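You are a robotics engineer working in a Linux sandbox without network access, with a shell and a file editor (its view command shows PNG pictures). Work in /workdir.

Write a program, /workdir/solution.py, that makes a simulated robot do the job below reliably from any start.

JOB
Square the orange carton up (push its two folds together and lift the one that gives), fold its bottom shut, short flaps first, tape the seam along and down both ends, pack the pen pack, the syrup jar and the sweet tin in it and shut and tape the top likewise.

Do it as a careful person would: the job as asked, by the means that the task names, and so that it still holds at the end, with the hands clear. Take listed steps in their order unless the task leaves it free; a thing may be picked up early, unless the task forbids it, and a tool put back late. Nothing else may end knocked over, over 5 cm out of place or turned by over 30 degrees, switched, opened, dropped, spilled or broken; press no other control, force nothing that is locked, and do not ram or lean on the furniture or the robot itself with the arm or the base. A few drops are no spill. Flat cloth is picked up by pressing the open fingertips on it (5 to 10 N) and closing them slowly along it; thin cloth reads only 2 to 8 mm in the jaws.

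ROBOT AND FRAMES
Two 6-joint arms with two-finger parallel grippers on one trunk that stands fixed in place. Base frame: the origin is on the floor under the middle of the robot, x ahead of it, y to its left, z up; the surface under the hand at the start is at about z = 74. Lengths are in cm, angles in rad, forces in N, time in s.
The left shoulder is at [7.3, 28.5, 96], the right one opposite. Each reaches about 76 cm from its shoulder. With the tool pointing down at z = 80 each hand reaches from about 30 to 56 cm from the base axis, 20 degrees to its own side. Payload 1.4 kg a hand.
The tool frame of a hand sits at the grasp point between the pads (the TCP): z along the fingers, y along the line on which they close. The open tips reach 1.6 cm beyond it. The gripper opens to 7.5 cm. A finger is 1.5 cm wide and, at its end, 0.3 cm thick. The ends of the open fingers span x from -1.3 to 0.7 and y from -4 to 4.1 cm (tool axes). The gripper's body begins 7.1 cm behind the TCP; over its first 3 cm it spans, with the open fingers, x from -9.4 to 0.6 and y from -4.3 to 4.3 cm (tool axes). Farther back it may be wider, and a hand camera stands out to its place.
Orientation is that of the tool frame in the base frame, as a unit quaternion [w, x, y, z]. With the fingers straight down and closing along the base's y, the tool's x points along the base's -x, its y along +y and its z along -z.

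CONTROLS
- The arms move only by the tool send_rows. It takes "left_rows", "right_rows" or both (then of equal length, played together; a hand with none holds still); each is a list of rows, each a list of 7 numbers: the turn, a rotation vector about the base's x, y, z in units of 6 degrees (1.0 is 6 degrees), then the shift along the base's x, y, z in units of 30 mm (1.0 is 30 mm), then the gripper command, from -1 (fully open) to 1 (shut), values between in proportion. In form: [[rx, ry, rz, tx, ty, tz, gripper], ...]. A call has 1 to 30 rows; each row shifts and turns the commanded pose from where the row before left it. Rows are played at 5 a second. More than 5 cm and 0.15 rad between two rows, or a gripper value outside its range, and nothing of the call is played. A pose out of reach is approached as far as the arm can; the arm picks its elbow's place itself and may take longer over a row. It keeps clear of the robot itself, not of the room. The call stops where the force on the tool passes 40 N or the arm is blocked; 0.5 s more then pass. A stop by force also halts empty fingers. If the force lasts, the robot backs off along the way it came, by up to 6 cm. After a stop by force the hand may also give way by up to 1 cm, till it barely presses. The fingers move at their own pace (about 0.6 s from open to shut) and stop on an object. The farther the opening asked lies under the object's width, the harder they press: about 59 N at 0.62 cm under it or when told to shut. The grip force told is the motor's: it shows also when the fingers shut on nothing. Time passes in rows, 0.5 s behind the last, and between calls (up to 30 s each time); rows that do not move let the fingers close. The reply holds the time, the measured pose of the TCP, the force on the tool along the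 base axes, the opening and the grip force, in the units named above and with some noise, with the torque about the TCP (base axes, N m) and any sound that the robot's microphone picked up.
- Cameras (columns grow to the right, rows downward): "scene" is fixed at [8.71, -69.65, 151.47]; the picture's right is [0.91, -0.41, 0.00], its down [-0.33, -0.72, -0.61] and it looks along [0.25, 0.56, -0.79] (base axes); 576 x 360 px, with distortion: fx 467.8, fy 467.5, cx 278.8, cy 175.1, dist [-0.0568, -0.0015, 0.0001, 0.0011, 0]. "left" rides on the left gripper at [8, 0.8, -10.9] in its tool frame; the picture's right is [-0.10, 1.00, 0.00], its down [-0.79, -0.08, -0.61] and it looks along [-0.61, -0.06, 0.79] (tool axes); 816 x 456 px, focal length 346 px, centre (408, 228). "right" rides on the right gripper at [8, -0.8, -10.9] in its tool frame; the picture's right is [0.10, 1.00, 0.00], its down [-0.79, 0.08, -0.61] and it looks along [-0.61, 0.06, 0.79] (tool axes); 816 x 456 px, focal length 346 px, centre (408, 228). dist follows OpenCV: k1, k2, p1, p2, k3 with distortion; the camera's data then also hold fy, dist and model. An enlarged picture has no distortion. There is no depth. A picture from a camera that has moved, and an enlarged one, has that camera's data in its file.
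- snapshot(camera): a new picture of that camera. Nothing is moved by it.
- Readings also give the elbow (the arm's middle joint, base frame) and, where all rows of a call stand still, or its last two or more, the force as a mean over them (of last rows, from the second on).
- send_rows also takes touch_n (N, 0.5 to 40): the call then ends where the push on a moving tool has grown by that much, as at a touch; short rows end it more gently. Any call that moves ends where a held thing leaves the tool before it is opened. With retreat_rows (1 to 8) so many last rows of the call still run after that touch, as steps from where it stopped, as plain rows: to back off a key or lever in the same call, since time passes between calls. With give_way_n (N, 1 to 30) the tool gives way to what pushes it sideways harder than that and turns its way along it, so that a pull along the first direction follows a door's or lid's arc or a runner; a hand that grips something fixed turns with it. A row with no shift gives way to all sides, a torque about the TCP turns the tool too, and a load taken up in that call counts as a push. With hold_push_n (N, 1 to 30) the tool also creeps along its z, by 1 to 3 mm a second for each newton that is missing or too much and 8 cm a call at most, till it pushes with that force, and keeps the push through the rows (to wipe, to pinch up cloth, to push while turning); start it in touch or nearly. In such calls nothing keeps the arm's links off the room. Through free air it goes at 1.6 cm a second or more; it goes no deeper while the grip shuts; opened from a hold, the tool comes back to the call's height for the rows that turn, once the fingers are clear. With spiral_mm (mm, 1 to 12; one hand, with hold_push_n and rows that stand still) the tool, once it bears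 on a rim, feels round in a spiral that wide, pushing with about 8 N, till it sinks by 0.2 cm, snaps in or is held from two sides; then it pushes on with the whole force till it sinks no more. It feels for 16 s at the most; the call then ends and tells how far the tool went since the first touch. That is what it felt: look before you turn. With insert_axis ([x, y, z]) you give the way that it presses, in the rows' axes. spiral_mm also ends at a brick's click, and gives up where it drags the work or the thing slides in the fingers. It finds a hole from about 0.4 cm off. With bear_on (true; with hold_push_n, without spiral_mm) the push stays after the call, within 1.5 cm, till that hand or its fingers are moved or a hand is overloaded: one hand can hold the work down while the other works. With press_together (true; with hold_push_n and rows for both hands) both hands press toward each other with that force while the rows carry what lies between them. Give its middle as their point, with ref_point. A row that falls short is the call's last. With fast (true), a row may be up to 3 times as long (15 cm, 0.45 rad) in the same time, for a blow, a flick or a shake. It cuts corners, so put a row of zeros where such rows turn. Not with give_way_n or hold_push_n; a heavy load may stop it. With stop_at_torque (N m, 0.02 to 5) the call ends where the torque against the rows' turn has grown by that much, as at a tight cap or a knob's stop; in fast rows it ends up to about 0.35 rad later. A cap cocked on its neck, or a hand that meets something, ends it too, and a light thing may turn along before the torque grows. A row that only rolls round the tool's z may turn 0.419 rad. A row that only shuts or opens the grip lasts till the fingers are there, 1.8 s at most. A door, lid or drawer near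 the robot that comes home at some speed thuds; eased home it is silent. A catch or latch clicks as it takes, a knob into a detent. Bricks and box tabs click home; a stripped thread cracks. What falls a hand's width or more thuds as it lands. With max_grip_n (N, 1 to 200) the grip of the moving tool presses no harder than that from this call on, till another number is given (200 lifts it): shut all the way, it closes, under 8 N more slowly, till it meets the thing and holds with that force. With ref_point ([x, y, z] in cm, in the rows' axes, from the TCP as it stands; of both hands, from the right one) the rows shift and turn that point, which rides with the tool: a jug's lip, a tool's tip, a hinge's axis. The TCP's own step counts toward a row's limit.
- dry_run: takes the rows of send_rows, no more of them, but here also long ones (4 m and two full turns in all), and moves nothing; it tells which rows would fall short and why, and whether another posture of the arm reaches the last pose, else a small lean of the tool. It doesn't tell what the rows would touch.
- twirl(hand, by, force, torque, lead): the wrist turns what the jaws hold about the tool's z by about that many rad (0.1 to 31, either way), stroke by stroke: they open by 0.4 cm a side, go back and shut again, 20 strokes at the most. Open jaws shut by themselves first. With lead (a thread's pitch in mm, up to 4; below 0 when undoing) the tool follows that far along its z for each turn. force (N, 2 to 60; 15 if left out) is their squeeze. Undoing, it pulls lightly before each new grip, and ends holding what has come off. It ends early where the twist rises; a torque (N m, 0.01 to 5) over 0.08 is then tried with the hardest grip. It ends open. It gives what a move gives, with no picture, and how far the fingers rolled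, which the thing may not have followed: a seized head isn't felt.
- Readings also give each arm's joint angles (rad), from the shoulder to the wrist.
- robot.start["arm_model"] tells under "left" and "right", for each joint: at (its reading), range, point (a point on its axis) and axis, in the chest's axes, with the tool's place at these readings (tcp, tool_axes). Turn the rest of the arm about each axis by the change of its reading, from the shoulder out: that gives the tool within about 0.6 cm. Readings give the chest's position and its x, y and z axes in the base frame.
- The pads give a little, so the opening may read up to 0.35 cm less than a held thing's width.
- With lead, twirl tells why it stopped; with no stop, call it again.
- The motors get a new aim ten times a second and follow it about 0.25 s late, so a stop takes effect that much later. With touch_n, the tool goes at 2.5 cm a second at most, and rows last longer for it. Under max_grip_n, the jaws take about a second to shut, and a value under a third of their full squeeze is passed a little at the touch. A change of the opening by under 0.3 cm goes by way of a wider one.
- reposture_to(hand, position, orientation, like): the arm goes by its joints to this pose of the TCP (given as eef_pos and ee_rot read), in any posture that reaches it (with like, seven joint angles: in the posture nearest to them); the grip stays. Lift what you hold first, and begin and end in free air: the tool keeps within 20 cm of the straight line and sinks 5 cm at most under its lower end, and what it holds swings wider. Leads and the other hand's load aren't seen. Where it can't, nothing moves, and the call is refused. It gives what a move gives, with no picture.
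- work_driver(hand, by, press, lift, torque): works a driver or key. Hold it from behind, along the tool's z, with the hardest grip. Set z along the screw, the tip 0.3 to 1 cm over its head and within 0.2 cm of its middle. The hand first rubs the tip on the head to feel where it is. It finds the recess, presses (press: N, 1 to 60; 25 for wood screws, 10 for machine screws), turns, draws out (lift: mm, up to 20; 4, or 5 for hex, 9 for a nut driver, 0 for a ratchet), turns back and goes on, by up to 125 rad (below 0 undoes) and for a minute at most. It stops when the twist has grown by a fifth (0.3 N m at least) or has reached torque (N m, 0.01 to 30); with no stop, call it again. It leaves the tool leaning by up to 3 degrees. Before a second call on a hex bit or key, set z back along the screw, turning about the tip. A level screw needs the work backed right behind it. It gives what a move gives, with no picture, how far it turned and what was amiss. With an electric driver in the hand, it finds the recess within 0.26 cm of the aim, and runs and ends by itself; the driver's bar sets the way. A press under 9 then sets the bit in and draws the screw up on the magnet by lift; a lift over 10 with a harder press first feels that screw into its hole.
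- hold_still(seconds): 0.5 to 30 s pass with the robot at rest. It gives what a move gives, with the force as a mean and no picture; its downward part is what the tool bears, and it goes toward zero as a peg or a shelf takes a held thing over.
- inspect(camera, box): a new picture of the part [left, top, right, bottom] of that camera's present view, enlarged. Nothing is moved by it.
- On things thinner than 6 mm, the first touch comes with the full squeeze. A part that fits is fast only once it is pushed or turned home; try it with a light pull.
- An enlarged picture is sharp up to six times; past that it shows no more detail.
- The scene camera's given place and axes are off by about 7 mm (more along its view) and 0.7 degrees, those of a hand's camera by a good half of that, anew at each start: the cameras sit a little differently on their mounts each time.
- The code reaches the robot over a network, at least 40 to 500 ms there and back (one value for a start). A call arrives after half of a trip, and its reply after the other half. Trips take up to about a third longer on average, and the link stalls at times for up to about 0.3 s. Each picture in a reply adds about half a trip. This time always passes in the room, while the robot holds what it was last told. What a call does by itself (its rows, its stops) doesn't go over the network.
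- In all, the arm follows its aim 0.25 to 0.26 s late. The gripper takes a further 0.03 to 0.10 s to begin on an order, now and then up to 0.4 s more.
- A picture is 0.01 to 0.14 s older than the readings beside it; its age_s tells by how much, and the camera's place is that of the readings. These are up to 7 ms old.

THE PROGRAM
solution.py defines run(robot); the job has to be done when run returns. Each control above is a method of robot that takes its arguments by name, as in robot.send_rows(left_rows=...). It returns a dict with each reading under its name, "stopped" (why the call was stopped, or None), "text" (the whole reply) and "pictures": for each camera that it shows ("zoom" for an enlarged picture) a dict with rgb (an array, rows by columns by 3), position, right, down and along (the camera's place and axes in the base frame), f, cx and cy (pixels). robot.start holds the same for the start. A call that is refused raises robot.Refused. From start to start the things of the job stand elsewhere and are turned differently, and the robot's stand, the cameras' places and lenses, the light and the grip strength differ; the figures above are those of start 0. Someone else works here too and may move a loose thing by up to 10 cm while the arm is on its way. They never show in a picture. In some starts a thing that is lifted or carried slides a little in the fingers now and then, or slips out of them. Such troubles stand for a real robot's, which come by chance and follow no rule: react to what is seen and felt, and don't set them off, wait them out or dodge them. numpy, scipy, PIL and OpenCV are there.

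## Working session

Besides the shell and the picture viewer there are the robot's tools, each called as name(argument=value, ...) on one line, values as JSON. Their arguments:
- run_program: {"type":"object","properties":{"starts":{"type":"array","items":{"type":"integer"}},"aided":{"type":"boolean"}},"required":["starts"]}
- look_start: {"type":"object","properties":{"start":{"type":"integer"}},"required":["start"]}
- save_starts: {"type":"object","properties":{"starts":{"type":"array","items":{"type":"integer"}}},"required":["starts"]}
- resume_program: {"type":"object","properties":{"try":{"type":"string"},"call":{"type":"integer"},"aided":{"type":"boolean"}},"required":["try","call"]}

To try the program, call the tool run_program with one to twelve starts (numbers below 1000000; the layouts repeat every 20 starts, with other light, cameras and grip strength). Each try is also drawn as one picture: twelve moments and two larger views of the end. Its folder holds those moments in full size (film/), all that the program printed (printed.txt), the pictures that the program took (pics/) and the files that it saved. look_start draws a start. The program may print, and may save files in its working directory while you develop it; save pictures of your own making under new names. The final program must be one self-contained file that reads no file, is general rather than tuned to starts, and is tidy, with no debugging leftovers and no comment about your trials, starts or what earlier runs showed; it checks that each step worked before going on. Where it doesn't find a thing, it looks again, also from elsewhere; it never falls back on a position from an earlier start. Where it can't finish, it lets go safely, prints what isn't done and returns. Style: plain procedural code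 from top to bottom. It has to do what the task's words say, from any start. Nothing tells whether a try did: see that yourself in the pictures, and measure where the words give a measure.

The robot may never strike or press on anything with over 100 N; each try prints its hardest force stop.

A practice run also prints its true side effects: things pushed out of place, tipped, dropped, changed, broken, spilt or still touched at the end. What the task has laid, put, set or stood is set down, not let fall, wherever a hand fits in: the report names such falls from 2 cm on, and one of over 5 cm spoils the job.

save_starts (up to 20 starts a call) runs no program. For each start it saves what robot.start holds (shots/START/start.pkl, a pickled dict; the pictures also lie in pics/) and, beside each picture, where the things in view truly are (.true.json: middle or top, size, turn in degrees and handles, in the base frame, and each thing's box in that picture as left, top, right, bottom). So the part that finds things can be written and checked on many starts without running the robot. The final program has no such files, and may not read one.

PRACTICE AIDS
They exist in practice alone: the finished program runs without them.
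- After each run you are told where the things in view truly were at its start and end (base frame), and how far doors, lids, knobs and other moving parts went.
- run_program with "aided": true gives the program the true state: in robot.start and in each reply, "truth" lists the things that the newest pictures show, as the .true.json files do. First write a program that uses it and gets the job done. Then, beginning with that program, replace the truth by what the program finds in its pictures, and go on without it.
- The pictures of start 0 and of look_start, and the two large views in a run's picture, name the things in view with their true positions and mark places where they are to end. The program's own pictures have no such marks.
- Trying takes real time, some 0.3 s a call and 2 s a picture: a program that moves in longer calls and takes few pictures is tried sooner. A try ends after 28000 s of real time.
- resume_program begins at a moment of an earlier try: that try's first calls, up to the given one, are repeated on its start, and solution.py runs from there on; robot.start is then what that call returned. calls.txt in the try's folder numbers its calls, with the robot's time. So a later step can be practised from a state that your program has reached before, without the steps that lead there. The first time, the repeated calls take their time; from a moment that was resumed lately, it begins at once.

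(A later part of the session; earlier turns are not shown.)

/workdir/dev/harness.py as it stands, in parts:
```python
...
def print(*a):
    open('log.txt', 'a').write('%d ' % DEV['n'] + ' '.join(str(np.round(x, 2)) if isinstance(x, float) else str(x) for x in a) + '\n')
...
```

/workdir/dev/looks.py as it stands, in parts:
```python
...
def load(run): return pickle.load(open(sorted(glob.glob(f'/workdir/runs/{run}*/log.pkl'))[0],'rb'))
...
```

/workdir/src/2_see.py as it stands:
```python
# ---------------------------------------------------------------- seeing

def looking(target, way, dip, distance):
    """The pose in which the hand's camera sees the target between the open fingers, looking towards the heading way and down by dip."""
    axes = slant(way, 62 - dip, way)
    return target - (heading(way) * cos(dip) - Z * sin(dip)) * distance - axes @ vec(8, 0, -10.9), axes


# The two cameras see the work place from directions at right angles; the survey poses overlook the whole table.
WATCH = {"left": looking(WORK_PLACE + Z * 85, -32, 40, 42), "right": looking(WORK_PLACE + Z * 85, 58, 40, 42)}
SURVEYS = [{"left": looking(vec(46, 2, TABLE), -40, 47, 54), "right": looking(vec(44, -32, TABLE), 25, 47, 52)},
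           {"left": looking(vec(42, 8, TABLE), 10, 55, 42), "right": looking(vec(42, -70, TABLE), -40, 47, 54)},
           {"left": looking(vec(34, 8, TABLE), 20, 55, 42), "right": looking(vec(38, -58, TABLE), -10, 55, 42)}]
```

```bash
cd /workdir && sed -n 330,611p src/3_job.py; cat dev/looks.py dev/ed.py lg sheet
```

```text
def on_wall(wall, away, force=0):
    """A step that puts the shut fingers against a wall, just under its flap."""
    way, distance, drop = WALLS[wall]
    _, hand, attitude = FOLDING[wall]
    out = heading(carton["seam"] + way)
    return pushing(hand, spot(0, 0, RIM[carton["posture"]] + drop - 1.5) + out * (distance + 0.4 + away), tool(*attitude), out * -force)


def fold_flap(wall):
    """Folds a flap flat, from where it springs half way back; the other hand matches the push, so that the carton stays."""
    opposite, hand, _ = FOLDING[wall]
    travel({**on_wall(opposite, 3.5), **on_flap(wall, -19, 11)}, gaps={"left": 0, "right": 0 if wall in ("far", "near") else OPEN})
    move(on_flap(wall, -35, 6.3), {**on_wall(opposite, 0), **on_flap(wall, -8, 5.4)})
    force = 0
    for angle in (5, 12, 20, 30, 42, 55, 68, 80, 88):
        move({**on_wall(opposite, 0, force * cos(angle)), **on_flap(wall, angle, 5.3, force)}, pace=1)
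        point, inward = flap_point(wall, angle, 5.3)
        force = np.clip(force + 2.2 * (point - fingertip(hand)) @ inward, 0, 10)
    print("folded", force)
    move({**on_wall(opposite, 0), **on_flap(wall, 45, 6)}, {**on_wall(opposite, 3.5), **on_flap(wall, 18, 10.5)})
    carton[wall] = max(carton[wall], 48)


def crease(wall):
    """Pinches a short flap against the inside of its wall, so that it springs back no farther than flat."""
    hand = FOLDING[wall][1]
    end, side = (1 if wall == "far" else -1), SIDE[hand]
    along, across = heading(carton["seam"]), heading(carton["seam"] + 90)
    hinge = spot(10.6 * end, 2 * side, RIM[carton["posture"]] - 0.35)

    def inner_finger(inward, rise, force=0, gap=OPEN):
        lean = 1.6 * max(rise - 1, 0)
        axes = turn(across, -10 if wall == "far" else 3 - lean) @ tool(-90 * side, 22 + lean, -90 * side)
        point = hinge - along * end * inward + Z * rise
        return {hand: loaded(hand, tip_at(point + axes[:, 1] * side * end * gap / 2, axes), (Z * -force, point))}

    travel(inner_finger(3.5, 9.5), gaps={hand: OPEN})
    move(*[inner_finger(*at) for at in ((3.5, 5.5), (3.8, 3.3, 1), (4.7, 1.8, 4), (5, 0, 5), (4.7, -2, 5), (4.2, -3.5, 5))], pace=1)
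    gaps = list(np.linspace(OPEN, 0.8, 12)) + [0.8] * 4
    try:
        move(*[inner_finger(min(gap - 0.3, 4.2), -3.5, 3, gap) for gap in gaps], gaps={hand: gaps}, max_grip_n=25)
    except Trouble as trouble:
        if "left the tool" not in str(trouble):
            raise
        move(*[inner_finger(0.5, -3.5, 3, 0.8)] * 6, gaps={hand: 0.8})
    pinched = opening(hand)
    print("pinched", pinched, state["reply"][hand + "_gripper_force"])
    gaps = np.linspace(1, OPEN, 7)
    move(*[inner_finger(min(gap - 0.3, 5), -3.3, 1, gap) for gap in gaps], gaps={hand: gaps}, max_grip_n=200)
    move(inner_finger(6, 0), inner_finger(6, 3), inner_finger(4, 9.5))
    if not 0.9 < pinched < 2.6:
        raise Trouble(f"the fingers did not pinch the {wall} flap")
    carton[wall] = 90


# ---------------------------------------------------------------- taping

# Where the gun is laid so that the right hand can grip it either way round.
GUN_STAND = (vec(35, -50, 0), 50)
GUN_GRIP = turn(Y, -15) @ down(180)


def taping_grip(place, yaw):
    return place + Z * GUN_LEVEL, turn(Z, yaw) @ GUN_GRIP


def roller(along, rise, tilt, push=0, press=0):
    """A step that holds the gun's roller over the seam, its handle tilted towards the robot; it pushes along the seam and presses down."""
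    axes = turn(Z, carton["seam"]) @ turn(Y, -tilt) @ np.column_stack([-Z, X, -Y])
    point = spot(along, 0, RIM[carton["posture"]] + 0.45 + rise)
    grip = point - axes @ state["roller"]
    force = heading(carton["seam"]) * push - Z * press
    return {"right": loaded("right", (grip, axes @ GUN_GRIP), (Z * GUN_WEIGHT, grip + axes @ GUN_MASS), (force, point))}


def roller_now():
    """Where the readings put the roller: along the seam, across it and over the carton's top."""
    position, axes = measured("right")
    return (position + axes @ GUN_GRIP.T @ state["roller"] - spot(0, 0, RIM[carton["posture"]] + 0.45)) @ turn(Z, carton["seam"])


def hold_long_flaps():
    top = RIM[carton["posture"]]
    profile = ((7, 0, 7.5), (5, 0, 7.5), (4, 2, 7.5), (3.5, 5, 6.8), (3, 8, 6.2), (2, 10, 5.5), (1, 12, 5), (0.3, 14, 5), (0.3, 18, 5))
    travel({"left": tip_at(spot(-5, 0, top + 9.5), tool(0, 36, 0))}, gaps={"left": OPEN})
    move(*[pushing("left", spot(-5, 0, top + rise), tool(0, 30, 0), Z * -force) for rise, force, _ in profile],
         gaps={"left": [gap for _, _, gap in profile]})
    if abs(fingertip("left")[2] - top - 0.4) > 1.2:
        raise Trouble("the long flaps do not lie flat")


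def tape():
    """Holds the long flaps shut and rolls one strip up the far wall, along the seam and down the near wall."""
    top = RIM[carton["posture"]] + 0.45
    pose = take("right", GUN, taping_grip)
    state["roller"] = GUN_ROLLER.copy()
    hold_long_flaps()
    move(carrying("right", GUN, pose), carrying("right", GUN, shifted(pose, Z * 10)))
    travel(roller(15, 5, 8))
    move(roller(13, 2, 8)); keep_view("left", "roller")
    state["heard"] = ""
    move(roller(14, 0, 8), roller(14, -5.5, 8), roller(11.85, -5.5, 8), roller(11.85, -5.5, 8, -6.5), pace=1)
    print("far wall", roller_now())
    move(roller(11.85, -0.9, 8, -6.5), pace=0.6)
    move(roller(11.85, -0.7, 8, -1), roller(11.85, 2.7, 8), roller(9, 2.7, 8), roller(9, 1.2, 8), roller(9, 1.2, 8, 0, 7), pace=1)
    print("top", roller_now(), state["heard"].count("rip")); keep_view("left", "roller")
    move(roller(6, 1.2, 8, -0.5, 7), pace=0.6)
    move(*[{"left": tip_at(spot(along, across, top + rise), tool(0, 30, 0))} for along, across, rise in ((-5, 0, 0), (-5.5, 1, 2), (-7, 8, 2.5))])
    move(*[pushing("left", spot(1, across, top + rise), tool(-60, 50, 15), Z * -force) for across, rise, force in ((8, 3, 0), (5.7, 1.5, 0), (5.7, 0, 0), (5.7, 0, 18))],
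         gaps={"left": 0})
    move(roller(0, 1.2, 10, -0.5, 7), roller(-9.3, 1.2, 20, -0.5, 7), pace=0.8)
    print("top end", roller_now(), state["heard"].count("rip"))
    move(roller(-9.3, 1.2, 20, 0, 3), roller(-9.3, 1.2, 48, 0, 2), roller(-10, 2.2, 48), roller(-12.8, 2, 48), roller(-13, -1.5, 48), pace=1.5)
    move(roller(-11.85, -1.5, 48, 2), roller(-11.85, -1.5, 48, 6), pace=1)
    print("near", roller_now(), state["heard"].count("rip"))
    move(roller(-11.85, -6.3, 48, 6), pace=0.6)
    print("near end", roller_now(), state["heard"].count("rip"))
    move(roller(-11.85, -6.3, 48), roller(-14.5, -6, 35), roller(-17, -5, 15), roller(-17, 8, 12))
    print("off", state["heard"].count("rip"))
    state["taped"] = state["heard"].count("rip") >= 10
    move({"left": tip_at(spot(1, 5.7, top), tool(-60, 50, 15))}, {"left": tip_at(spot(1, 11, top + 4), tool(-60, 50, 15))})
    travel({"left": (vec(32, 27, 102), slant(0, 25, 0))})
    lower("right", GUN, taping_grip(*GUN_STAND))
    things[GUN] = GUN_STAND
    carton.update(left=90, right=90)
    locate_carton()


# ---------------------------------------------------------------- packing

def pack(name):
    lean, along, across = PACKING[name]
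    pose = take("left", name, lambda place, yaw: grip_pose(name, place, best_grip("left", name, place, yaw, lean)[1], lean))
    move({"left": shifted(pose, Z * 7)})

    def inside(rise, along=along, lean=lean, across=0):
        return {"left": shifted(grip_pose(name, spot(along, across, 0), carton["seam"], lean, 2 * across), Z * (0.7 + rise))}

    # The hand with its camera is nearly as long as the carton: the good goes in first, then the hand moves forward to let the camera in.
    way_in = [inside(22, along / 2 + 1, 28), inside(14.5, along / 2 + 1, 16 + lean / 3), inside(13.5, along + 0.5, 12 + lean / 2),
              inside(10.5, along + 0.7), inside(6), inside(3.5, across=across)]
    travel(way_in[0])
    move(*way_in[1:], pace=1.5)
    move(inside(-0.5, across=across), pace=0.8)
    let_go("left", GOODS[name][1] + 1)
    move(*way_in[::-1])
    del things[name]


# ---------------------------------------------------------------- the job

def back_off():
    """Sets down what the hands hold and draws them back from whatever they touch."""
    for hand in HANDS:
        if len(state["load"][hand]) and opening(hand) > 1.7:
            continue
        position, axes = measured(hand)
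        let_go(hand, max(opening(hand), 3))
        for away in (Z * 3 - axes[:, 2] * 4, Z * 3, axes[:, 2] * -3):
            if position[2] < 102 and leeway(hand, (position + away, axes)) > 0:
                move({hand: (position + away, axes)})
                break
    for hand in HANDS:
        if len(state["load"][hand]):
            lower(hand, *state["origin"])


def attempt(what, step, done, look, tries=4):
    """Repeats a step until done() holds; after trouble the hands back off and look() finds things anew."""
    for _ in range(tries):
        if done():
            return
        try:
            step()
        except Trouble as trouble:
            print(f"Trying again to {what}: {trouble}.")
            back_off()
            look()
    if not done():
        raise Defeat(f"several tries to {what} failed")


def put_in_place():
    attempt("stand the carton at the work place", lambda: carry(carton["posture"]), in_place, locate_carton)


def make_room():
    attempt("move the goods aside", park_next_good, goods_parked, lambda: find(*GOODS), tries=9)


def erect():
    def square():
        attempt("slide the flat carton into place", place_flat, flat_in_place, locate_carton, tries=5)
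        square_up()

    locate_carton()
    attempt("square the carton up", square, lambda: carton["posture"] == "tube", lambda: locate_carton("flat", "tube"))


def turn_to(posture):
    before = carton["posture"]
    attempt("turn the carton", lambda: carry(posture), lambda: carton["posture"] == posture, lambda: locate_carton(before, posture))


def shut_flap(wall):
    put_in_place()
    fold_flap(wall)
    locate_carton()
    if wall in ("far", "near"):
        crease(wall)
        locate_carton()


def fold_flaps():
    for wall, angle in (("far", 80), ("near", 80), ("left", 30), ("right", 30)):
        attempt(f"fold the {wall} flap", lambda: shut_flap(wall), lambda: carton[wall] > angle, locate_carton)


def gun_at(place, yaw):
    return np.linalg.norm(things[GUN][0] - place) < 2.5 and abs(wrap(things[GUN][1] - yaw)) < 10


def lay_gun(goal):
    def step():
        direct = shift_grip("right", GUN, *things[GUN], goal)[0] > 0
        shift("right", GUN, goal if direct else GUN_STAND)
        look_closely("right", GUN)

    attempt("move the tape gun", step, lambda: gun_at(*goal), lambda: find(GUN))


def tape_seam():
    def step():
        put_in_place()
        lay_gun(GUN_STAND)
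        tape()

    def look():
        find(GUN)
        locate_carton()

    state["taped"] = False
    attempt("tape the seam", step, lambda: state["taped"], look)


def pack_goods():
    def step():
        if parking_merit(name, *things[name]) < -0.5:
            shift("left", name, parking_place(name)[0])
        put_in_place()
        pack(name)
        locate_carton()

    def look():
        find(name)
        locate_carton()

    for name in PACKING:
        attempt(f"pack the {name}", step, lambda: name not in things, look)


def survey():
    carton["posture"] = "flat"
    find(*GOODS, GUN)


STAGES = (("find the things", survey),
          ("move the goods aside", make_room),
          ("square the carton up", erect),
          ("stand it bottom up", lambda: turn_to("inverted")),
          ("fold its bottom shut", fold_flaps),
          ("tape its bottom", tape_seam),
          ("tip it on end", lambda: turn_to("on end")),
          ("stand it upright", lambda: turn_to("upright")),
          ("pack the goods", pack_goods),
          ("fold its top shut", fold_flaps),
          ("tape its top", tape_seam),
          ("put the tape gun back", lambda: lay_gun(state["gun home"])))


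import pickle,cv2,numpy as np,glob,sys
def load(run): return pickle.load(open(sorted(glob.glob(f'/workdir/runs/{run}*/log.pkl'))[0],'rb'))
def img(l): return cv2.imdecode(l['pic']['rgb'],1)
def grid(ims,cols,sc=1,name='a'):
    ims=[cv2.resize(np.ascontiguousarray(i[:,:,::-1]),None,fx=sc,fy=sc,interpolation=cv2.INTER_AREA) for i in ims]
    ims+=[ims[0]*0]*(-len(ims)%cols)
    cv2.imwrite(f'/workdir/v/{name}.png',np.vstack([np.hstack(ims[i:i+cols]) for i in range(0,len(ims),cols)]))
class F:
    def __init__(s,p): s.p='/workdir/'+p; s.s=open(s.p).read()
    def rep(s,a,b):
        assert s.s.count(a)==1,(s.s.count(a),a); s.s=s.s.replace(a,b); s.w()
    def cut(s,a,b,new):
        i=s.s.index(a);j=s.s.index(b,i) if b else len(s.s);s.s=s.s[:i]+new+s.s[j:]; s.w()
    def w(s): open(s.p,'w').write(s.s)
arm,see,job,truth,harness=F('src/1_arm.py'),F('src/2_see.py'),F('src/3_job.py'),F('dev/truth.py'),F('dev/harness.py')
#!/bin/bash
cd /workdir; n=${1:-$(ls runs | sort -n | tail -1 | cut -d_ -f1)}
for d in runs/${n}*; do echo "#### $d"; cat $d/log.txt | grep -Ev "${2:-^$}" | sed "s/'move', //g; s/, 'play'//; s/'//g; s/  */ /g; s/\[ /[/g" | tr '\n' '|' | sed 's/|\([0-9]* ==\)/\n\1/g'; echo; tail -n 4 $d/printed.txt; done; date
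#!/usr/bin/env python3
import sys,glob,os
from PIL import Image,ImageDraw
# sheet [run-prefix|-] [cols] [from] [to] [scale] [filter] ; filter 'film' = film frames
a=sys.argv[1:]+[None]*6
d=sorted(glob.glob('/workdir/runs/*'))
d=d[-1] if a[0] in(None,'-') else [x for x in d if os.path.basename(x).startswith(a[0])][0]
cols=int(a[1] or 3);fs=sorted(glob.glob(d+'/film/*')) if a[5]=='film' else [f for f in sorted(glob.glob(d+'/pics/*.png')) if not os.path.basename(f).startswith('000') and (a[5] or '') in os.path.basename(f)]
fs=fs[int(a[2] or 0):int(a[3] or 999)];sc=float(a[4] or 1);w,h=int(576*sc),int((360 if a[5] in('film','zoom','scene') else 322)*sc)
W=Image.new('RGB',(w*cols,h*((len(fs)+cols-1)//cols)))
for k,f in enumerate(fs):
    i=Image.open(f).convert('RGB');i=i.resize((w,int(i.height*w/i.width)),Image.LANCZOS);ImageDraw.Draw(i).text((3,3),os.path.basename(f)[:-4],fill=(0,255,255));W.paste(i,(k%cols*w,k//cols*h))
W.save('/workdir/v/a.png');print(d,len(fs))
```

```bash
cd /workdir && echo "def experiment(): steps(0,4)" | ./mk
```

```text
(no output)
```

run_program(starts=[0,5,6,19], aided=true)

```text
start 0: the program ran to its end; ended at 383 s after 200 calls; force stops 0; side effects: none; picture: runs/066_start0/film.png
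truly, at the start (base frame, cm): orange carton middle [31.5, -17.5, 74.2], turned -90.0 degrees; pen pack middle [38.4, 0.1, 75.1], turned -3.0 degrees; orange carton inside top [26.5, -17.5, 81.8], turned -90.0 degrees; syrup jar middle [19.3, 6.8, 75.9], turned 12.0 degrees; sweet tin middle [32.1, 18.5, 75.4], turned 17.0 degrees; orange carton back wall middle [31.5, -32.5, 75.1], turned to 178.0 degrees (shut 90.0, open 0.0); orange carton left bottom flap middle [22.5, -14.5, 74.8], turned to 0.0 degrees (shut 90.0, open 0.0); orange carton left wall middle [31.5, -14.5, 74.8], turned to 2.0 degrees (shut 90.0, open 0.0); orange carton back bottom flap middle [22.1, -32.5, 75.1], turned to 0.0 degrees (shut 90.0, open 0.0); orange carton right wall middle [31.5, -35.5, 74.4], turned to 2.0 degrees (shut 90.0, open 0.0); orange carton back top flap middle [40.9, -32.5, 75.1], turned to 0.0 degrees (shut 90.0, open 0.0); orange carton front bottom flap middle [22.1, -17.5, 74.2], turned to 0.0 degrees (shut 90.0, open 0.0); orange carton front top flap middle [40.9, -17.5, 74.2], turned to 0.0 degrees (shut 90.0, open 0.0); orange carton left top flap middle [40.5, -14.5, 74.8], turned to 0.0 degrees (shut 90.0, open 0.0); orange carton right bottom flap middle [22.5, -35.5, 74.4], turned to -0.0 degrees (shut 90.0, open 0.0); orange carton right top flap middle [40.5, -35.5, 74.4], turned to -0.0 degrees (shut 90.0, open 0.0)
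truly, at the end (base frame, cm): orange carton middle [37.5, 11.6, 87.1], turned 149.0 degrees; pen pack middle [45.2, 20.0, 75.1], turned 2.0 degrees; orange carton inside top [33.5, 5.0, 92.1], turned 149.0 degrees; syrup jar middle [55.5, 17.0, 75.9], turned 96.0 degrees; orange carton right bottom flap middle [23.6, 11.0, 96.1], turned to 0.5 degrees (shut 90.0, open 0.0); orange carton back bottom flap middle [28.0, -0.6, 96.5], turned to -1.2 degrees (shut 90.0, open 0.0); orange carton right wall middle [23.6, 11.0, 87.1], turned to 82.7 degrees (shut 90.0, open 0.0); orange carton front bottom flap middle [37.5, 11.7, 96.5], turned to -2.0 degrees (shut 90.0, open 0.0); orange carton back wall middle [28.0, -0.5, 87.1], turned to 97.3 degrees (shut 90.0, open 0.0); orange carton left bottom flap middle [40.2, 1.3, 95.5], turned to 33.9 degrees (shut 90.0, open 0.0); orange carton left wall middle [41.9, 0.0, 87.1], turned to 82.7 degrees (shut 90.0, open 0.0); orange carton right top flap middle [23.6, 11.0, 78.2], turned to 0.1 degrees (shut 90.0, open 0.0); orange carton back top flap middle [28.0, -0.6, 77.8], turned to -0.4 degrees (shut 90.0, open 0.0); orange carton left top flap middle [41.9, 0.0, 78.2], turned to 0.0 degrees (shut 90.0, open 0.0); leaflet middle [66.4, -25.0, 87.3], turned -90.0 degrees
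truly, parts that move: orange carton back wall turns from 90 (shut) to 0 (open) degrees: 178 at the start, 52.9 to 178 on the way, 97.3 at the end; orange carton left bottom flap turns from 90 (shut) to 0 (open) degrees: 0 at the start, 0 to 64.8 on the way, 33.9 at the end; orange carton left wall turns from 90 (shut) to 0 (open) degrees: 2 at the start, 2 to 127.1 on the way, 82.7 at the end; orange carton back bottom flap turns from 90 (shut) to 0 (open) degrees: 0 at the start, -1.4 to 2.8 on the way, -1.2 at the end; orange carton right wall turns from 90 (shut) to 0 (open) degrees: 2 at the start, 2 to 127.1 on the way, 82.7 at the end; orange carton back top flap turns from 90 (shut) to 0 (open) degrees: 0 at the start, -4.6 to 1 on the way, -0.4 at the end; orange carton front bottom flap turns from 90 (shut) to 0 (open) degrees: 0 at the start, -2.6 to 0.4 on the way, -2 at the end; orange carton front top flap turns from 90 (shut) to 0 (open) degrees: 0 at the start, 0 to 1.4 on the way, 1.4 at the end

start 5: the program ran to its end; ended at 174 s after 82 calls; force stops 0; side effects: none; picture: runs/066_start5/film.png
truly, at the start (base frame, cm): orange carton middle [48.9, -13.7, 74.2], turned -81.0 degrees; pen pack middle [61.1, 6.4, 75.1], turned -178.0 degrees; orange carton inside top [44.0, -14.5, 81.8], turned -81.0 degrees; syrup jar middle [50.7, 20.3, 75.9], turned 130.0 degrees; sweet tin middle [47.5, 2.7, 75.4], turned -25.0 degrees; orange carton front bottom flap middle [39.7, -15.2, 74.2], turned to 0.0 degrees (shut 90.0, open 0.0); orange carton left bottom flap middle [39.6, -12.2, 74.8], turned to 0.0 degrees (shut 90.0, open 0.0); orange carton back bottom flap middle [42.1, -30.0, 75.1], turned to 0.0 degrees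 (shut 90.0, open 0.0); orange carton left wall middle [48.5, -10.7, 74.8], turned to 2.0 degrees (shut 90.0, open 0.0); orange carton back wall middle [51.3, -28.5, 75.1], turned to 178.0 degrees (shut 90.0, open 0.0); orange carton right wall middle [51.8, -31.5, 74.4], turned to 2.0 degrees (shut 90.0, open 0.0); orange carton left top flap middle [57.3, -9.3, 74.8], turned to 0.0 degrees (shut 90.0, open 0.0); orange carton front top flap middle [58.2, -12.2, 74.2], turned to 0.0 degrees (shut 90.0, open 0.0); orange carton back top flap middle [60.6, -27.0, 75.1], turned to 0.0 degrees (shut 90.0, open 0.0); red tape gun middle [47.9, -56.4, 76.9], turned -21.0 degrees
truly, at the end (base frame, cm): orange carton middle [42.5, 8.0, 87.1], turned 159.0 degrees; pen pack middle [36.1, 20.0, 75.1], turned -179.0 degrees; syrup jar middle [50.7, 20.3, 75.9], turned 130.0 degrees; sweet tin middle [57.8, 16.4, 75.4], turned -6.0 degrees; orange carton right bottom flap middle [30.2, 4.6, 96.1], turned to 0.9 degrees (shut 90.0, open 0.0); orange carton back bottom flap middle [37.6, -6.5, 96.5], turned to 0.2 degrees (shut 90.0, open 0.0); orange carton right wall middle [30.1, 4.6, 87.1], turned to 92.5 degrees (shut 90.0, open 0.0); orange carton back wall middle [37.6, -6.5, 87.1], turned to 87.5 degrees (shut 90.0, open 0.0); orange carton front bottom flap middle [42.5, 8.0, 96.5], turned to 0.2 degrees (shut 90.0, open 0.0); orange carton left bottom flap middle [50.1, -3.1, 96.1], turned to 0.0 degrees (shut 90.0, open 0.0); orange carton right top flap middle [30.1, 4.6, 78.2], turned to 0.0 degrees (shut 90.0, open 0.0); orange carton back top flap middle [37.6, -6.5, 77.8], turned to -0.1 degrees (shut 90.0, open 0.0); orange carton left wall middle [50.1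, -3.1, 87.1], turned to 92.5 degrees (shut 90.0, open 0.0); orange carton front top flap middle [42.5, 8.0, 77.8], turned to 0.3 degrees (shut 90.0, open 0.0); orange carton left top flap middle [50.1, -3.1, 78.2], turned to 0.0 degrees (shut 90.0, open 0.0)
truly, parts that move: orange carton front bottom flap turns from 90 (shut) to 0 (open) degrees: 0 at the start, 0 to 0.2 on the way, 0.2 at the end; orange carton left bottom flap turns from 90 (shut) to 0 (open) degrees: 0 at the start, 0 to 0 on the way, 0 at the end; orange carton back bottom flap turns from 90 (shut) to 0 (open) degrees: 0 at the start, 0 to 0.2 on the way, 0.2 at the end; orange carton left wall turns from 90 (shut) to 0 (open) degrees: 2 at the start, 2 to 125.7 on the way, 92.5 at the end; orange carton back wall turns from 90 (shut) to 0 (open) degrees: 178 at the start, 54.3 to 178 on the way, 87.5 at the end; orange carton right wall turns from 90 (shut) to 0 (open) degrees: 2 at the start, 2 to 125.7 on the way, 92.5 at the end; orange carton left top flap turns from 90 (shut) to 0 (open) degrees: 0 at the start, 0 to 0 on the way, 0 at the end; orange carton front top flap turns from 90 (shut) to 0 (open) degrees: 0 at the start, 0 to 0.3 on the way, 0.3 at the end

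start 6: the program ran to its end; ended at 316 s after 133 calls; force stops 0; side effects: none; picture: runs/066_start6/film.png
truly, at the start (base frame, cm): pen pack middle [59.3, 13.6, 75.1], turned -83.0 degrees; orange carton inside top [37.9, -21.3, 81.8], turned -102.0 degrees; syrup jar middle [34.2, 9.0, 75.9], turned 12.0 degrees; sweet tin middle [57.2, -6.3, 75.4], turned -74.0 degrees; orange carton left bottom flap middle [34.6, -17.5, 74.8], turned to 0.0 degrees (shut 90.0, open 0.0); orange carton front bottom flap middle [33.6, -20.3, 74.2], turned to 0.0 degrees (shut 90.0, open 0.0); orange carton back bottom flap middle [30.4, -35.0, 75.1], turned to 0.0 degrees (shut 90.0, open 0.0); orange carton left wall middle [43.4, -19.4, 74.8], turned to 2.0 degrees (shut 90.0, open 0.0); orange carton back wall middle [39.5, -37.0, 75.1], turned to 178.0 degrees (shut 90.0, open 0.0); orange carton right bottom flap middle [30.1, -38.0, 74.4], turned to -0.0 degrees (shut 90.0, open 0.0); orange carton right wall middle [38.9, -39.9, 74.4], turned to 2.0 degrees (shut 90.0, open 0.0); orange carton left top flap middle [52.2, -21.3, 74.8], turned to 0.0 degrees (shut 90.0, open 0.0); orange carton front top flap middle [51.9, -24.4, 74.2], turned to 0.0 degrees (shut 90.0, open 0.0); orange carton back top flap middle [48.7, -39.0, 75.1], turned to 0.0 degrees (shut 90.0, open 0.0); orange carton right top flap middle [47.7, -41.9, 74.4], turned to -0.0 degrees (shut 90.0, open 0.0)
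truly, at the end (base frame, cm): orange carton middle [36.2, -14.1, 74.2], turned -82.0 degrees; pen pack middle [42.0, 20.9, 75.1], turned -1.0 degrees; orange carton inside top [31.3, -14.8, 81.9], turned -82.0 degrees; syrup jar middle [30.4, 20.6, 75.9], turned 38.0 degrees; sweet tin middle [58.1, 20.7, 75.4], turned -49.0 degrees; orange carton left bottom flap middle [26.9, -12.4, 74.8], turned to 0.5 degrees (shut 90.0, open 0.0); orange carton front bottom flap middle [26.9, -15.4, 74.2], turned to -0.2 degrees (shut 90.0, open 0.0); orange carton left wall middle [35.8, -11.1, 74.8], turned to 2.0 degrees (shut 90.0, open 0.0); orange carton back bottom flap middle [29.0, -30.2, 75.1], turned to 0.5 degrees (shut 90.0, open 0.0); orange carton back wall middle [38.3, -28.9, 75.1], turned to 178.0 degrees (shut 90.0, open 0.0); orange carton left top flap middle [44.7, -9.9, 74.8], turned to 0.3 degrees (shut 90.0, open 0.0); orange carton right bottom flap middle [29.8, -33.2, 74.4], turned to -0.1 degrees (shut 90.0, open 0.0); orange carton front top flap middle [45.5, -12.8, 74.2], turned to 0.1 degrees (shut 90.0, open 0.0); orange carton right wall middle [38.7, -31.9, 74.4], turned to 2.0 degrees (shut 90.0, open 0.0); orange carton back top flap middle [47.6, -27.6, 75.1], turned to 0.4 degrees (shut 90.0, open 0.0)
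truly, parts that move: orange carton left bottom flap turns from 90 (shut) to 0 (open) degrees: 0 at the start, 0 to 0.5 on the way, 0.5 at the end; orange carton front bottom flap turns from 90 (shut) to 0 (open) degrees: 0 at the start, -0.2 to 0.1 on the way, -0.2 at the end; orange carton back bottom flap turns from 90 (shut) to 0 (open) degrees: 0 at the start, 0 to 0.5 on the way, 0.5 at the end; orange carton left wall turns from 90 (shut) to 0 (open) degrees: 2 at the start, 2 to 2.1 on the way, 2 at the end; orange carton back wall turns from 90 (shut) to 0 (open) degrees: 178 at the start, 177.9 to 178 on the way, 178 at the end; orange carton right bottom flap turns from 90 (shut) to 0 (open) degrees: -0 at the start, -0.2 to 0.2 on the way, -0.1 at the end; orange carton right wall turns from 90 (shut) to 0 (open) degrees: 2 at the start, 2 to 2.1 on the way, 2 at the end; orange carton left top flap turns from 90 (shut) to 0 (open) degrees: 0 at the start, -0.1 to 0.5 on the way, 0.3 at the end

start 19: the program ran to its end; ended at 230 s after 133 calls; force stops 0; side effects: none; picture: runs/066_start19/film.png
truly, at the start (base frame, cm): pen pack middle [52.9, 9.7, 75.1], turned 44.0 degrees; orange carton inside top [28.9, -26.3, 81.8], turned -70.0 degrees; syrup jar middle [43.1, -7.9, 75.9], turned -151.0 degrees; sweet tin middle [33.7, 2.4, 75.4], turned -41.0 degrees; orange carton back bottom flap middle [29.7, -41.9, 75.1], turned to 0.0 degrees (shut 90.0, open 0.0); orange carton back wall middle [38.6, -38.7, 75.1], turned to 178.0 degrees (shut 90.0, open 0.0); orange carton front bottom flap middle [24.7, -27.8, 74.2], turned to 0.0 degrees (shut 90.0, open 0.0); orange carton left bottom flap middle [24.1, -24.8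, 74.8], turned to 0.0 degrees (shut 90.0, open 0.0); orange carton left wall middle [32.5, -21.8, 74.8], turned to 2.0 degrees (shut 90.0, open 0.0); orange carton back top flap middle [47.4, -35.6, 75.1], turned to 0.0 degrees (shut 90.0, open 0.0); orange carton front top flap middle [42.4, -21.4, 74.2], turned to 0.0 degrees (shut 90.0, open 0.0); orange carton left top flap middle [41.0, -18.7, 74.8], turned to 0.0 degrees (shut 90.0, open 0.0); red tape gun middle [40.1, -66.9, 76.9], turned 15.0 degrees; leaflet middle [71.0, -39.1, 87.3], turned -83.0 degrees
truly, at the end (base frame, cm): orange carton middle [36.4, 12.4, 87.1], turned 149.0 degrees; pen pack middle [41.9, 20.4, 75.1], turned -178.0 degrees; orange carton inside top [32.5, 5.8, 92.1], turned 149.0 degrees; sweet tin middle [58.1, 20.5, 75.4], turned -6.0 degrees; orange carton right bottom flap middle [22.7, 11.8, 96.1], turned to 1.2 degrees (shut 90.0, open 0.0); orange carton back bottom flap middle [27.1, 0.2, 96.5], turned to 0.2 degrees (shut 90.0, open 0.0); orange carton front bottom flap middle [36.5, 12.5, 96.5], turned to -1.5 degrees (shut 90.0, open 0.0); orange carton right wall middle [22.6, 11.8, 87.1], turned to 83.1 degrees (shut 90.0, open 0.0); orange carton back wall middle [27.0, 0.2, 87.1], turned to 96.9 degrees (shut 90.0, open 0.0); orange carton left bottom flap middle [39.3, 2.0, 95.6], turned to 31.3 degrees (shut 90.0, open 0.0); orange carton left wall middle [40.9, 0.8, 87.1], turned to 83.1 degrees (shut 90.0, open 0.0); orange carton back top flap middle [27.0, 0.2, 77.8], turned to -1.1 degrees (shut 90.0, open 0.0); orange carton left top flap middle [40.9, 0.8, 78.2], turned to 0.0 degrees (shut 90.0, open 0.0)
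truly, parts that move: orange carton back bottom flap turns from 90 (shut) to 0 (open) degrees: 0 at the start, 0 to 0.3 on the way, 0.2 at the end; orange carton back wall turns from 90 (shut) to 0 (open) degrees: 178 at the start, 50.9 to 178 on the way, 96.9 at the end; orange carton front bottom flap turns from 90 (shut) to 0 (open) degrees: 0 at the start, -3.6 to 0.1 on the way, -1.5 at the end; orange carton left bottom flap turns from 90 (shut) to 0 (open) degrees: 0 at the start, 0 to 60.6 on the way, 31.3 at the end; orange carton left wall turns from 90 (shut) to 0 (open) degrees: 2 at the start, 2 to 129.1 on the way, 83.1 at the end; orange carton back top flap turns from 90 (shut) to 0 (open) degrees: 0 at the start, -1.4 to 0.7 on the way, -1.1 at the end; orange carton front top flap turns from 90 (shut) to 0 (open) degrees: 0 at the start, 0 to 1.4 on the way, 1.2 at the end; orange carton left top flap turns from 90 (shut) to 0 (open) degrees: 0 at the start, 0 to 0 on the way, 0 at the end
```

```bash
cd /workdir && ./lg "" "grip|clamp|held" | cut -c1-1800
```

```text
#### runs/066_start0
0 == 0 0s 04:55:49|2 pen [38.4 0.1] -3.0|2 tap [29.6 -61.3] 5.0|2 swe [32.1 18.5] 0|2 syr [19.3 6.8] 0
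9 == 1 7s 04:56:04
39 == 2 62s 04:57:07|42 fla [31.5 -25. ] |48 fla [37.4 -11.3] se-1|56 Trying again to square the carton up: the fold slipped off the fingertips.|63 fla [37.4 -10.1] se-1|79 tub [36.5 -5.6] se-1 sh10
79 == 3 149s 04:59:14|87 inv [39. 1.1] se-23 sh-2 ne1
87 == 4 172s 04:59:56|98 folded 10.0|102 inv [38.1 1.3] se-23 sh5 fa34 ne1 le-2 ri-1|105 pinched 1.05 0.0|110 inv [31.6 5.3] se-28 sh7 fa34 ne1 le-2 ri-1|117 inv [39.8 0.9] se-25 sh4 fa34 ne1|128 folded 10.0|132 inv [39. 1.2] se-25 sh5 fa34 ne1 le-2 ri-1|135 pinched 1.08 0.0|140 inv [32.5 5.4] se-31 sh7 fa34 ne1 le-2 ri-1|147 inv [39.5 0.9] se-26 sh3 fa34 ne1 ri1|158 folded 10.0|162 inv [38.8 1.2] se-26 sh6 fa34 ne1 le-2 ri-1|165 pinched 1.08 0.0|170 inv [32.5 5.5] se-31 sh7 fa34 ne1 le-2 ri-1|177 inv [39.7 0.9] se-26 sh3 fa34 ne1 ri2|188 folded 10.0|192 inv [39.1 1.2] se-26 sh6 fa34 le-2 ri-1|195 pinched 1.15 0.0|200 inv [32.8 5.5] se-31 sh7 fa34 le-2 ri-1|200 EXC Defeat(several tries to fold the far flap failed) [experiment:1087, steps:1051, fold_flaps:924, attempt:888]|
#### runs/066_start19
0 == 0 0s 04:55:49|2 tap [35.3 -70.3] 15.0|2 swe [33.7 2.4] 0|2 syr [43.1 -7.9] 0|2 pen [52.9 9.7] 44.0
9 == 1 6s 04:56:04
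40 == 2 67s 04:57:10|43 fla [36.1 -31.6] se20|50 fla [38.3 -11.1] se1|66 tub [37.2 -6.7] se2 sh5
66 == 3 131s 04:58:45|74 inv [39.9 1.4] se-27 sh-5
74 == 4 154s 04:59:16|85 folded 10.0|89 inv [38.4 1.5] se-29 sh1 fa31 ne1 le-2|92 pinched 1.08 0.1|97 inv [31.7 6.3] se-31 sh7 fa31 ne1 le-2|98 ! [travel] {right hand out of reach, approached as far as the arm can: "row 9 (row 9: the arm would meet the robots body; short by 0.5 cm and 0.017 rad)"}|98 Trying again to stand the carton at the work place: row 9 (row 9: the arm would meet the robots body; short by 0.5 cm and 0.017 rad).|106 inv [31.7 6.3] se-31 sh7 fa31 ne1 le-2|107 ! [travel] {right hand out of reach, approached as far as the arm can: "row 9 (row 9: the arm would meet the robots body; short by 0.6 cm and 0.017 rad)"}|107 Trying again to stand the carton at the work place: row 9 (row 9: the arm would meet the robots body; short by 0.6 cm and 0.017 rad).|115 inv [31.7 6.3] se-31 sh7 fa31 ne1 le-2|116 ! [travel] {right hand out of reach, approached as far as the arm can: "row 9 (row 9: the arm would meet the robots body; short by 0.7 cm and 0.035 rad)"}|116 Trying again to stand the carton at the work place: row 9 (row 9: the arm would meet the robots body; short by 0.7 cm and 0.035 rad).|124 inv [31.7 6.3] se-31 sh7 fa31 ne1 le-2|125 ! [travel] {right hand out of reach, approached as far as the arm can: "row 9 (row 9: the arm would meet the robots body; short by 0.5 cm and 0.017 rad)"}|125 Trying again to stand the carton at the work place: row 9 (row 9: the arm would meet the robots body; short by 0.5 cm and 0.017 rad).|133 inv [31.7 6.3] se-31 sh7 fa31 ne1 le-2|133 EXC Defeat(several tries to stand the carton at the work place failed) [experiment:1087, steps:1051, fold_flaps:924, attempt:882, <lambda>:924, shut_flap:914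, put_in_place:892, attempt:888]|
#### runs/066_start5
0 == 0 0s 04:55:49|2 pen [61.1 6.4] -178.0|2 syr [50.7 20.3] 0|2 swe [47.5 2.7] 0|2 tap [42. -56.3] -21.0
9 == 1 9s 04:56:08
29 == 2 57s 04:56:58|32 fla [50.1 -21.1] se9|38 fla [38.4 -11.1] se1|54 tub [37.5 -6.5] sh10
54 == 3 127s 04:58:39|62 inv [40. 0.8] se-21 sh-2 ne1
62 == 4 152s 04:59:14|62 Trying again to fold the far flap: the right hand cannot reach that far.|67 inv [40. 0.8] se-21 sh-2 ne1|67 Trying again to fold the far flap: the right hand cannot reach that far.|72 inv [40. 0.8] se-21 sh-2 ne1|72 Trying again to fold the far flap: the right hand cannot reach that far.|77 inv [40. 0.8] se-21 sh-2 ne1|77 Trying again to fold the far flap: the right hand cannot reach that far.|82 inv [40. 0.8] se-21 sh-2 ne1|82 EXC Defeat(several tries to fold the far flap failed) [experiment:1087, steps:1051, fold_flaps:924, attempt:888]|
#### runs/066_start6
0 == 0 0s 04:55:50|2 swe [57.2 -6.3] 0|2 pen [59.3 13.6] -83.0|2 syr [34.2 9. ] 0|5 tap [49.9 -66.7] 29.0
9 == 1 7s 04:56:06
41 == 2 73s 04:57:24|44 fla [41.2 -29.6] se-12|51 fla [38.6 -11.9] |61 ! [square_up] {heard: thud}|67 fla [40.4 -16.5] se12|73 fla [38.7 -10.6] se1|83 ! [square_up] {heard: thud}|89 fla [40.1 -14.1] se14|95 fla [38.6 -10.7] |105 ! [square_up] {heard: thud}|111 fla [40.4 -14.8] se14|117 fla [38.2 -10.6] |128 ! [square_up] {heard: thud}|133 fla [37.2 -21.5] se8|133 EXC Defeat(several tries to square the carton up failed) [experiment:1087, steps:1051, erect:905, attempt:888]|
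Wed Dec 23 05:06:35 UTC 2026
```

```bash
cd /workdir && cat dev/calls.py; cat > dev/sq.py <<'E'
import pickle,glob,sys,numpy as np
from scipy.spatial.transform import Rotation as R
np.set_printoptions(precision=2,suppress=True,linewidth=200)
def tip(r,h):
    w,x,y,z=r[h+'_ee_rot']; A=R.from_quat([x,y,z,w]).as_matrix(); return np.array(r[h+'_eef_pos'])+A[:,2]*1.6, np.degrees(np.arccos(-A[2,2]))
for run in sys.argv[1:]:
  for f in sorted(glob.glob(f'/workdir/runs/{run}*/log.pkl')):
    L=[r for r in pickle.load(open(f,'rb'))['log'] if 'square_up' in r['by'] and 'locate_carton' not in r['by'] and 'travel' not in r['by']]
    print(f.split('/')[-2]); last=-5; s=''
    for r in L:
        (a,la),(b,lb)=tip(r,'left'),tip(r,'right')
        if r['n']!=last+1: s+='\n%d '%r['n']; za,zb=a[2],b[2]; k=0
        last=r['n']; k+=1
        if 5<=k<=int(8): s+='| d%.2f zl%.2f zr%.2f %d/%d g%.2f '%(np.linalg.norm(a-b),a[2]-za,b[2]-zb,la,lb,r['right_finger_gap'])
    print(s[1:])
E
python3 dev/sq.py 062 066
```

```text
import sys,pickle,glob,numpy as np
from scipy.spatial.transform import Rotation
np.set_printoptions(precision=1,suppress=True,linewidth=220)
# calls.py run from to
d=pickle.load(open(sorted(glob.glob('/workdir/runs/%s*/log.pkl'%sys.argv[1]))[0],'rb'))
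for r in d['log']:
    if int(sys.argv[2])<=r['n']<=int(sys.argv[3]) and r['control']=='send_rows':
        o=[]
        for h in ('left','right'):
            w,x,y,z=r[h+'_ee_rot'];R=Rotation.from_quat([x,y,z,w]).as_matrix()
            o.append(f"{h[0]} tip{np.array(r[h+'_eef_pos'])+R[:,2]*1.6} F{np.array(r[h+'_ft_force'])} g{r[h+'_finger_gap']}")
        print(r['n'],[b for b in r['by'] if b not in('play','move','call','<lambda>')][-2:],r['time_s'],*o)
062_start0
53 | d37.08 zl0.37 zr0.11 40/40 g0.66 | d36.30 zl0.49 zr0.07 40/40 g0.59 | d35.07 zl11.38 zr0.02 42/40 g0.56 | d28.58 zl21.01 zr1.51 42/39 g0.66 
062_start12
50 | d37.27 zl0.22 zr0.12 39/39 g0.76 | d36.21 zl0.46 zr0.08 40/39 g0.68 | d35.00 zl10.55 zr0.05 41/39 g0.64 | d28.17 zl20.97 zr1.56 43/39 g0.76 
062_start19
52 | d37.26 zl0.25 zr0.09 40/40 g0.82 | d36.17 zl0.33 zr0.10 40/40 g0.78 | d34.59 zl11.26 zr0.08 42/40 g0.72 | d27.62 zl20.90 zr1.57 43/39 g0.82 
062_start4
40 | d37.29 zl0.24 zr0.12 40/40 g0.78 | d34.77 zl1.38 zr0.10 43/40 g0.78 
54 | d37.16 zl0.36 zr0.10 40/40 g0.69 | d35.64 zl0.66 zr0.09 41/40 g0.65 | d34.52 zl10.90 zr0.06 41/40 g0.57 | d28.39 zl21.30 zr1.52 44/39 g0.69 
062_start5
40 | d37.17 zl0.42 zr0.10 39/39 g0.80 | d36.68 zl0.50 zr0.02 39/39 g0.77 | d33.22 zl12.35 zr0.04 46/41 g0.80 
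55 | d37.25 zl0.32 zr0.09 39/40 g0.74 | d36.63 zl0.44 zr0.01 40/40 g0.67 | d35.22 zl11.84 zr-0.03 43/40 g0.61 | d28.85 zl21.01 zr1.48 42/39 g0.74 
062_start6
51 | d37.22 zl0.23 zr0.11 40/40 g0.70 | d35.77 zl0.58 zr0.11 41/40 g0.66 | d34.89 zl9.87 zr0.06 39/39 g0.56 | d28.28 zl21.04 zr1.58 44/39 g0.70 
066_start0
50 | d37.13 zl0.43 zr0.09 40/40 g0.66 | d36.25 zl0.48 zr0.05 40/40 g0.63 | d32.41 zl12.22 zr0.10 46/42 g0.66 
65 | d37.32 zl0.16 zr0.07 40/40 g0.66 | d36.21 zl0.27 zr0.05 40/40 g0.59 | d34.79 zl11.61 zr0.03 43/40 g0.56 | d28.26 zl20.93 zr1.76 43/39 g0.63 
066_start19
52 | d37.40 zl0.31 zr0.09 40/40 g0.82 | d36.16 zl0.35 zr0.06 40/40 g0.76 | d34.50 zl11.51 zr0.04 42/39 g0.70 | d27.84 zl21.09 zr1.58 43/39 g0.82 
066_start5
40 | d37.15 zl0.26 zr0.09 40/39 g0.80 | d36.63 zl0.25 zr0.02 39/39 g0.74 | d35.22 zl11.84 zr-0.01 43/40 g0.67 | d28.95 zl20.96 zr1.49 42/39 g0.77 
066_start6
53 | d37.26 zl0.38 zr0.08 39/39 g0.76 | d35.80 zl0.76 zr0.09 41/40 g0.72 | d35.59 zl9.11 zr0.09 38/39 g0.70 | d32.57 zl21.07 zr2.04 39/35 g0.76 
75 | d37.33 zl0.31 zr0.10 39/40 g0.64 | d35.80 zl0.88 zr0.10 41/40 g0.60 | d35.66 zl9.08 zr0.11 37/39 g0.60 | d32.65 zl19.91 zr1.89 38/33 g0.60 
97 | d37.33 zl0.37 zr0.09 39/39 g0.82 | d35.88 zl0.56 zr0.08 41/39 g0.80 | d35.58 zl9.11 zr0.07 38/39 g0.76 | d33.10 zl21.09 zr1.68 39/33 g0.78 
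119 | d37.13 zl0.34 zr0.09 40/40 g0.82 | d35.88 zl0.54 zr0.08 41/40 g0.78 | d35.00 zl9.36 zr0.21 39/40 g0.84 | d32.30 zl20.58 zr2.12 39/34 g0.80 
```

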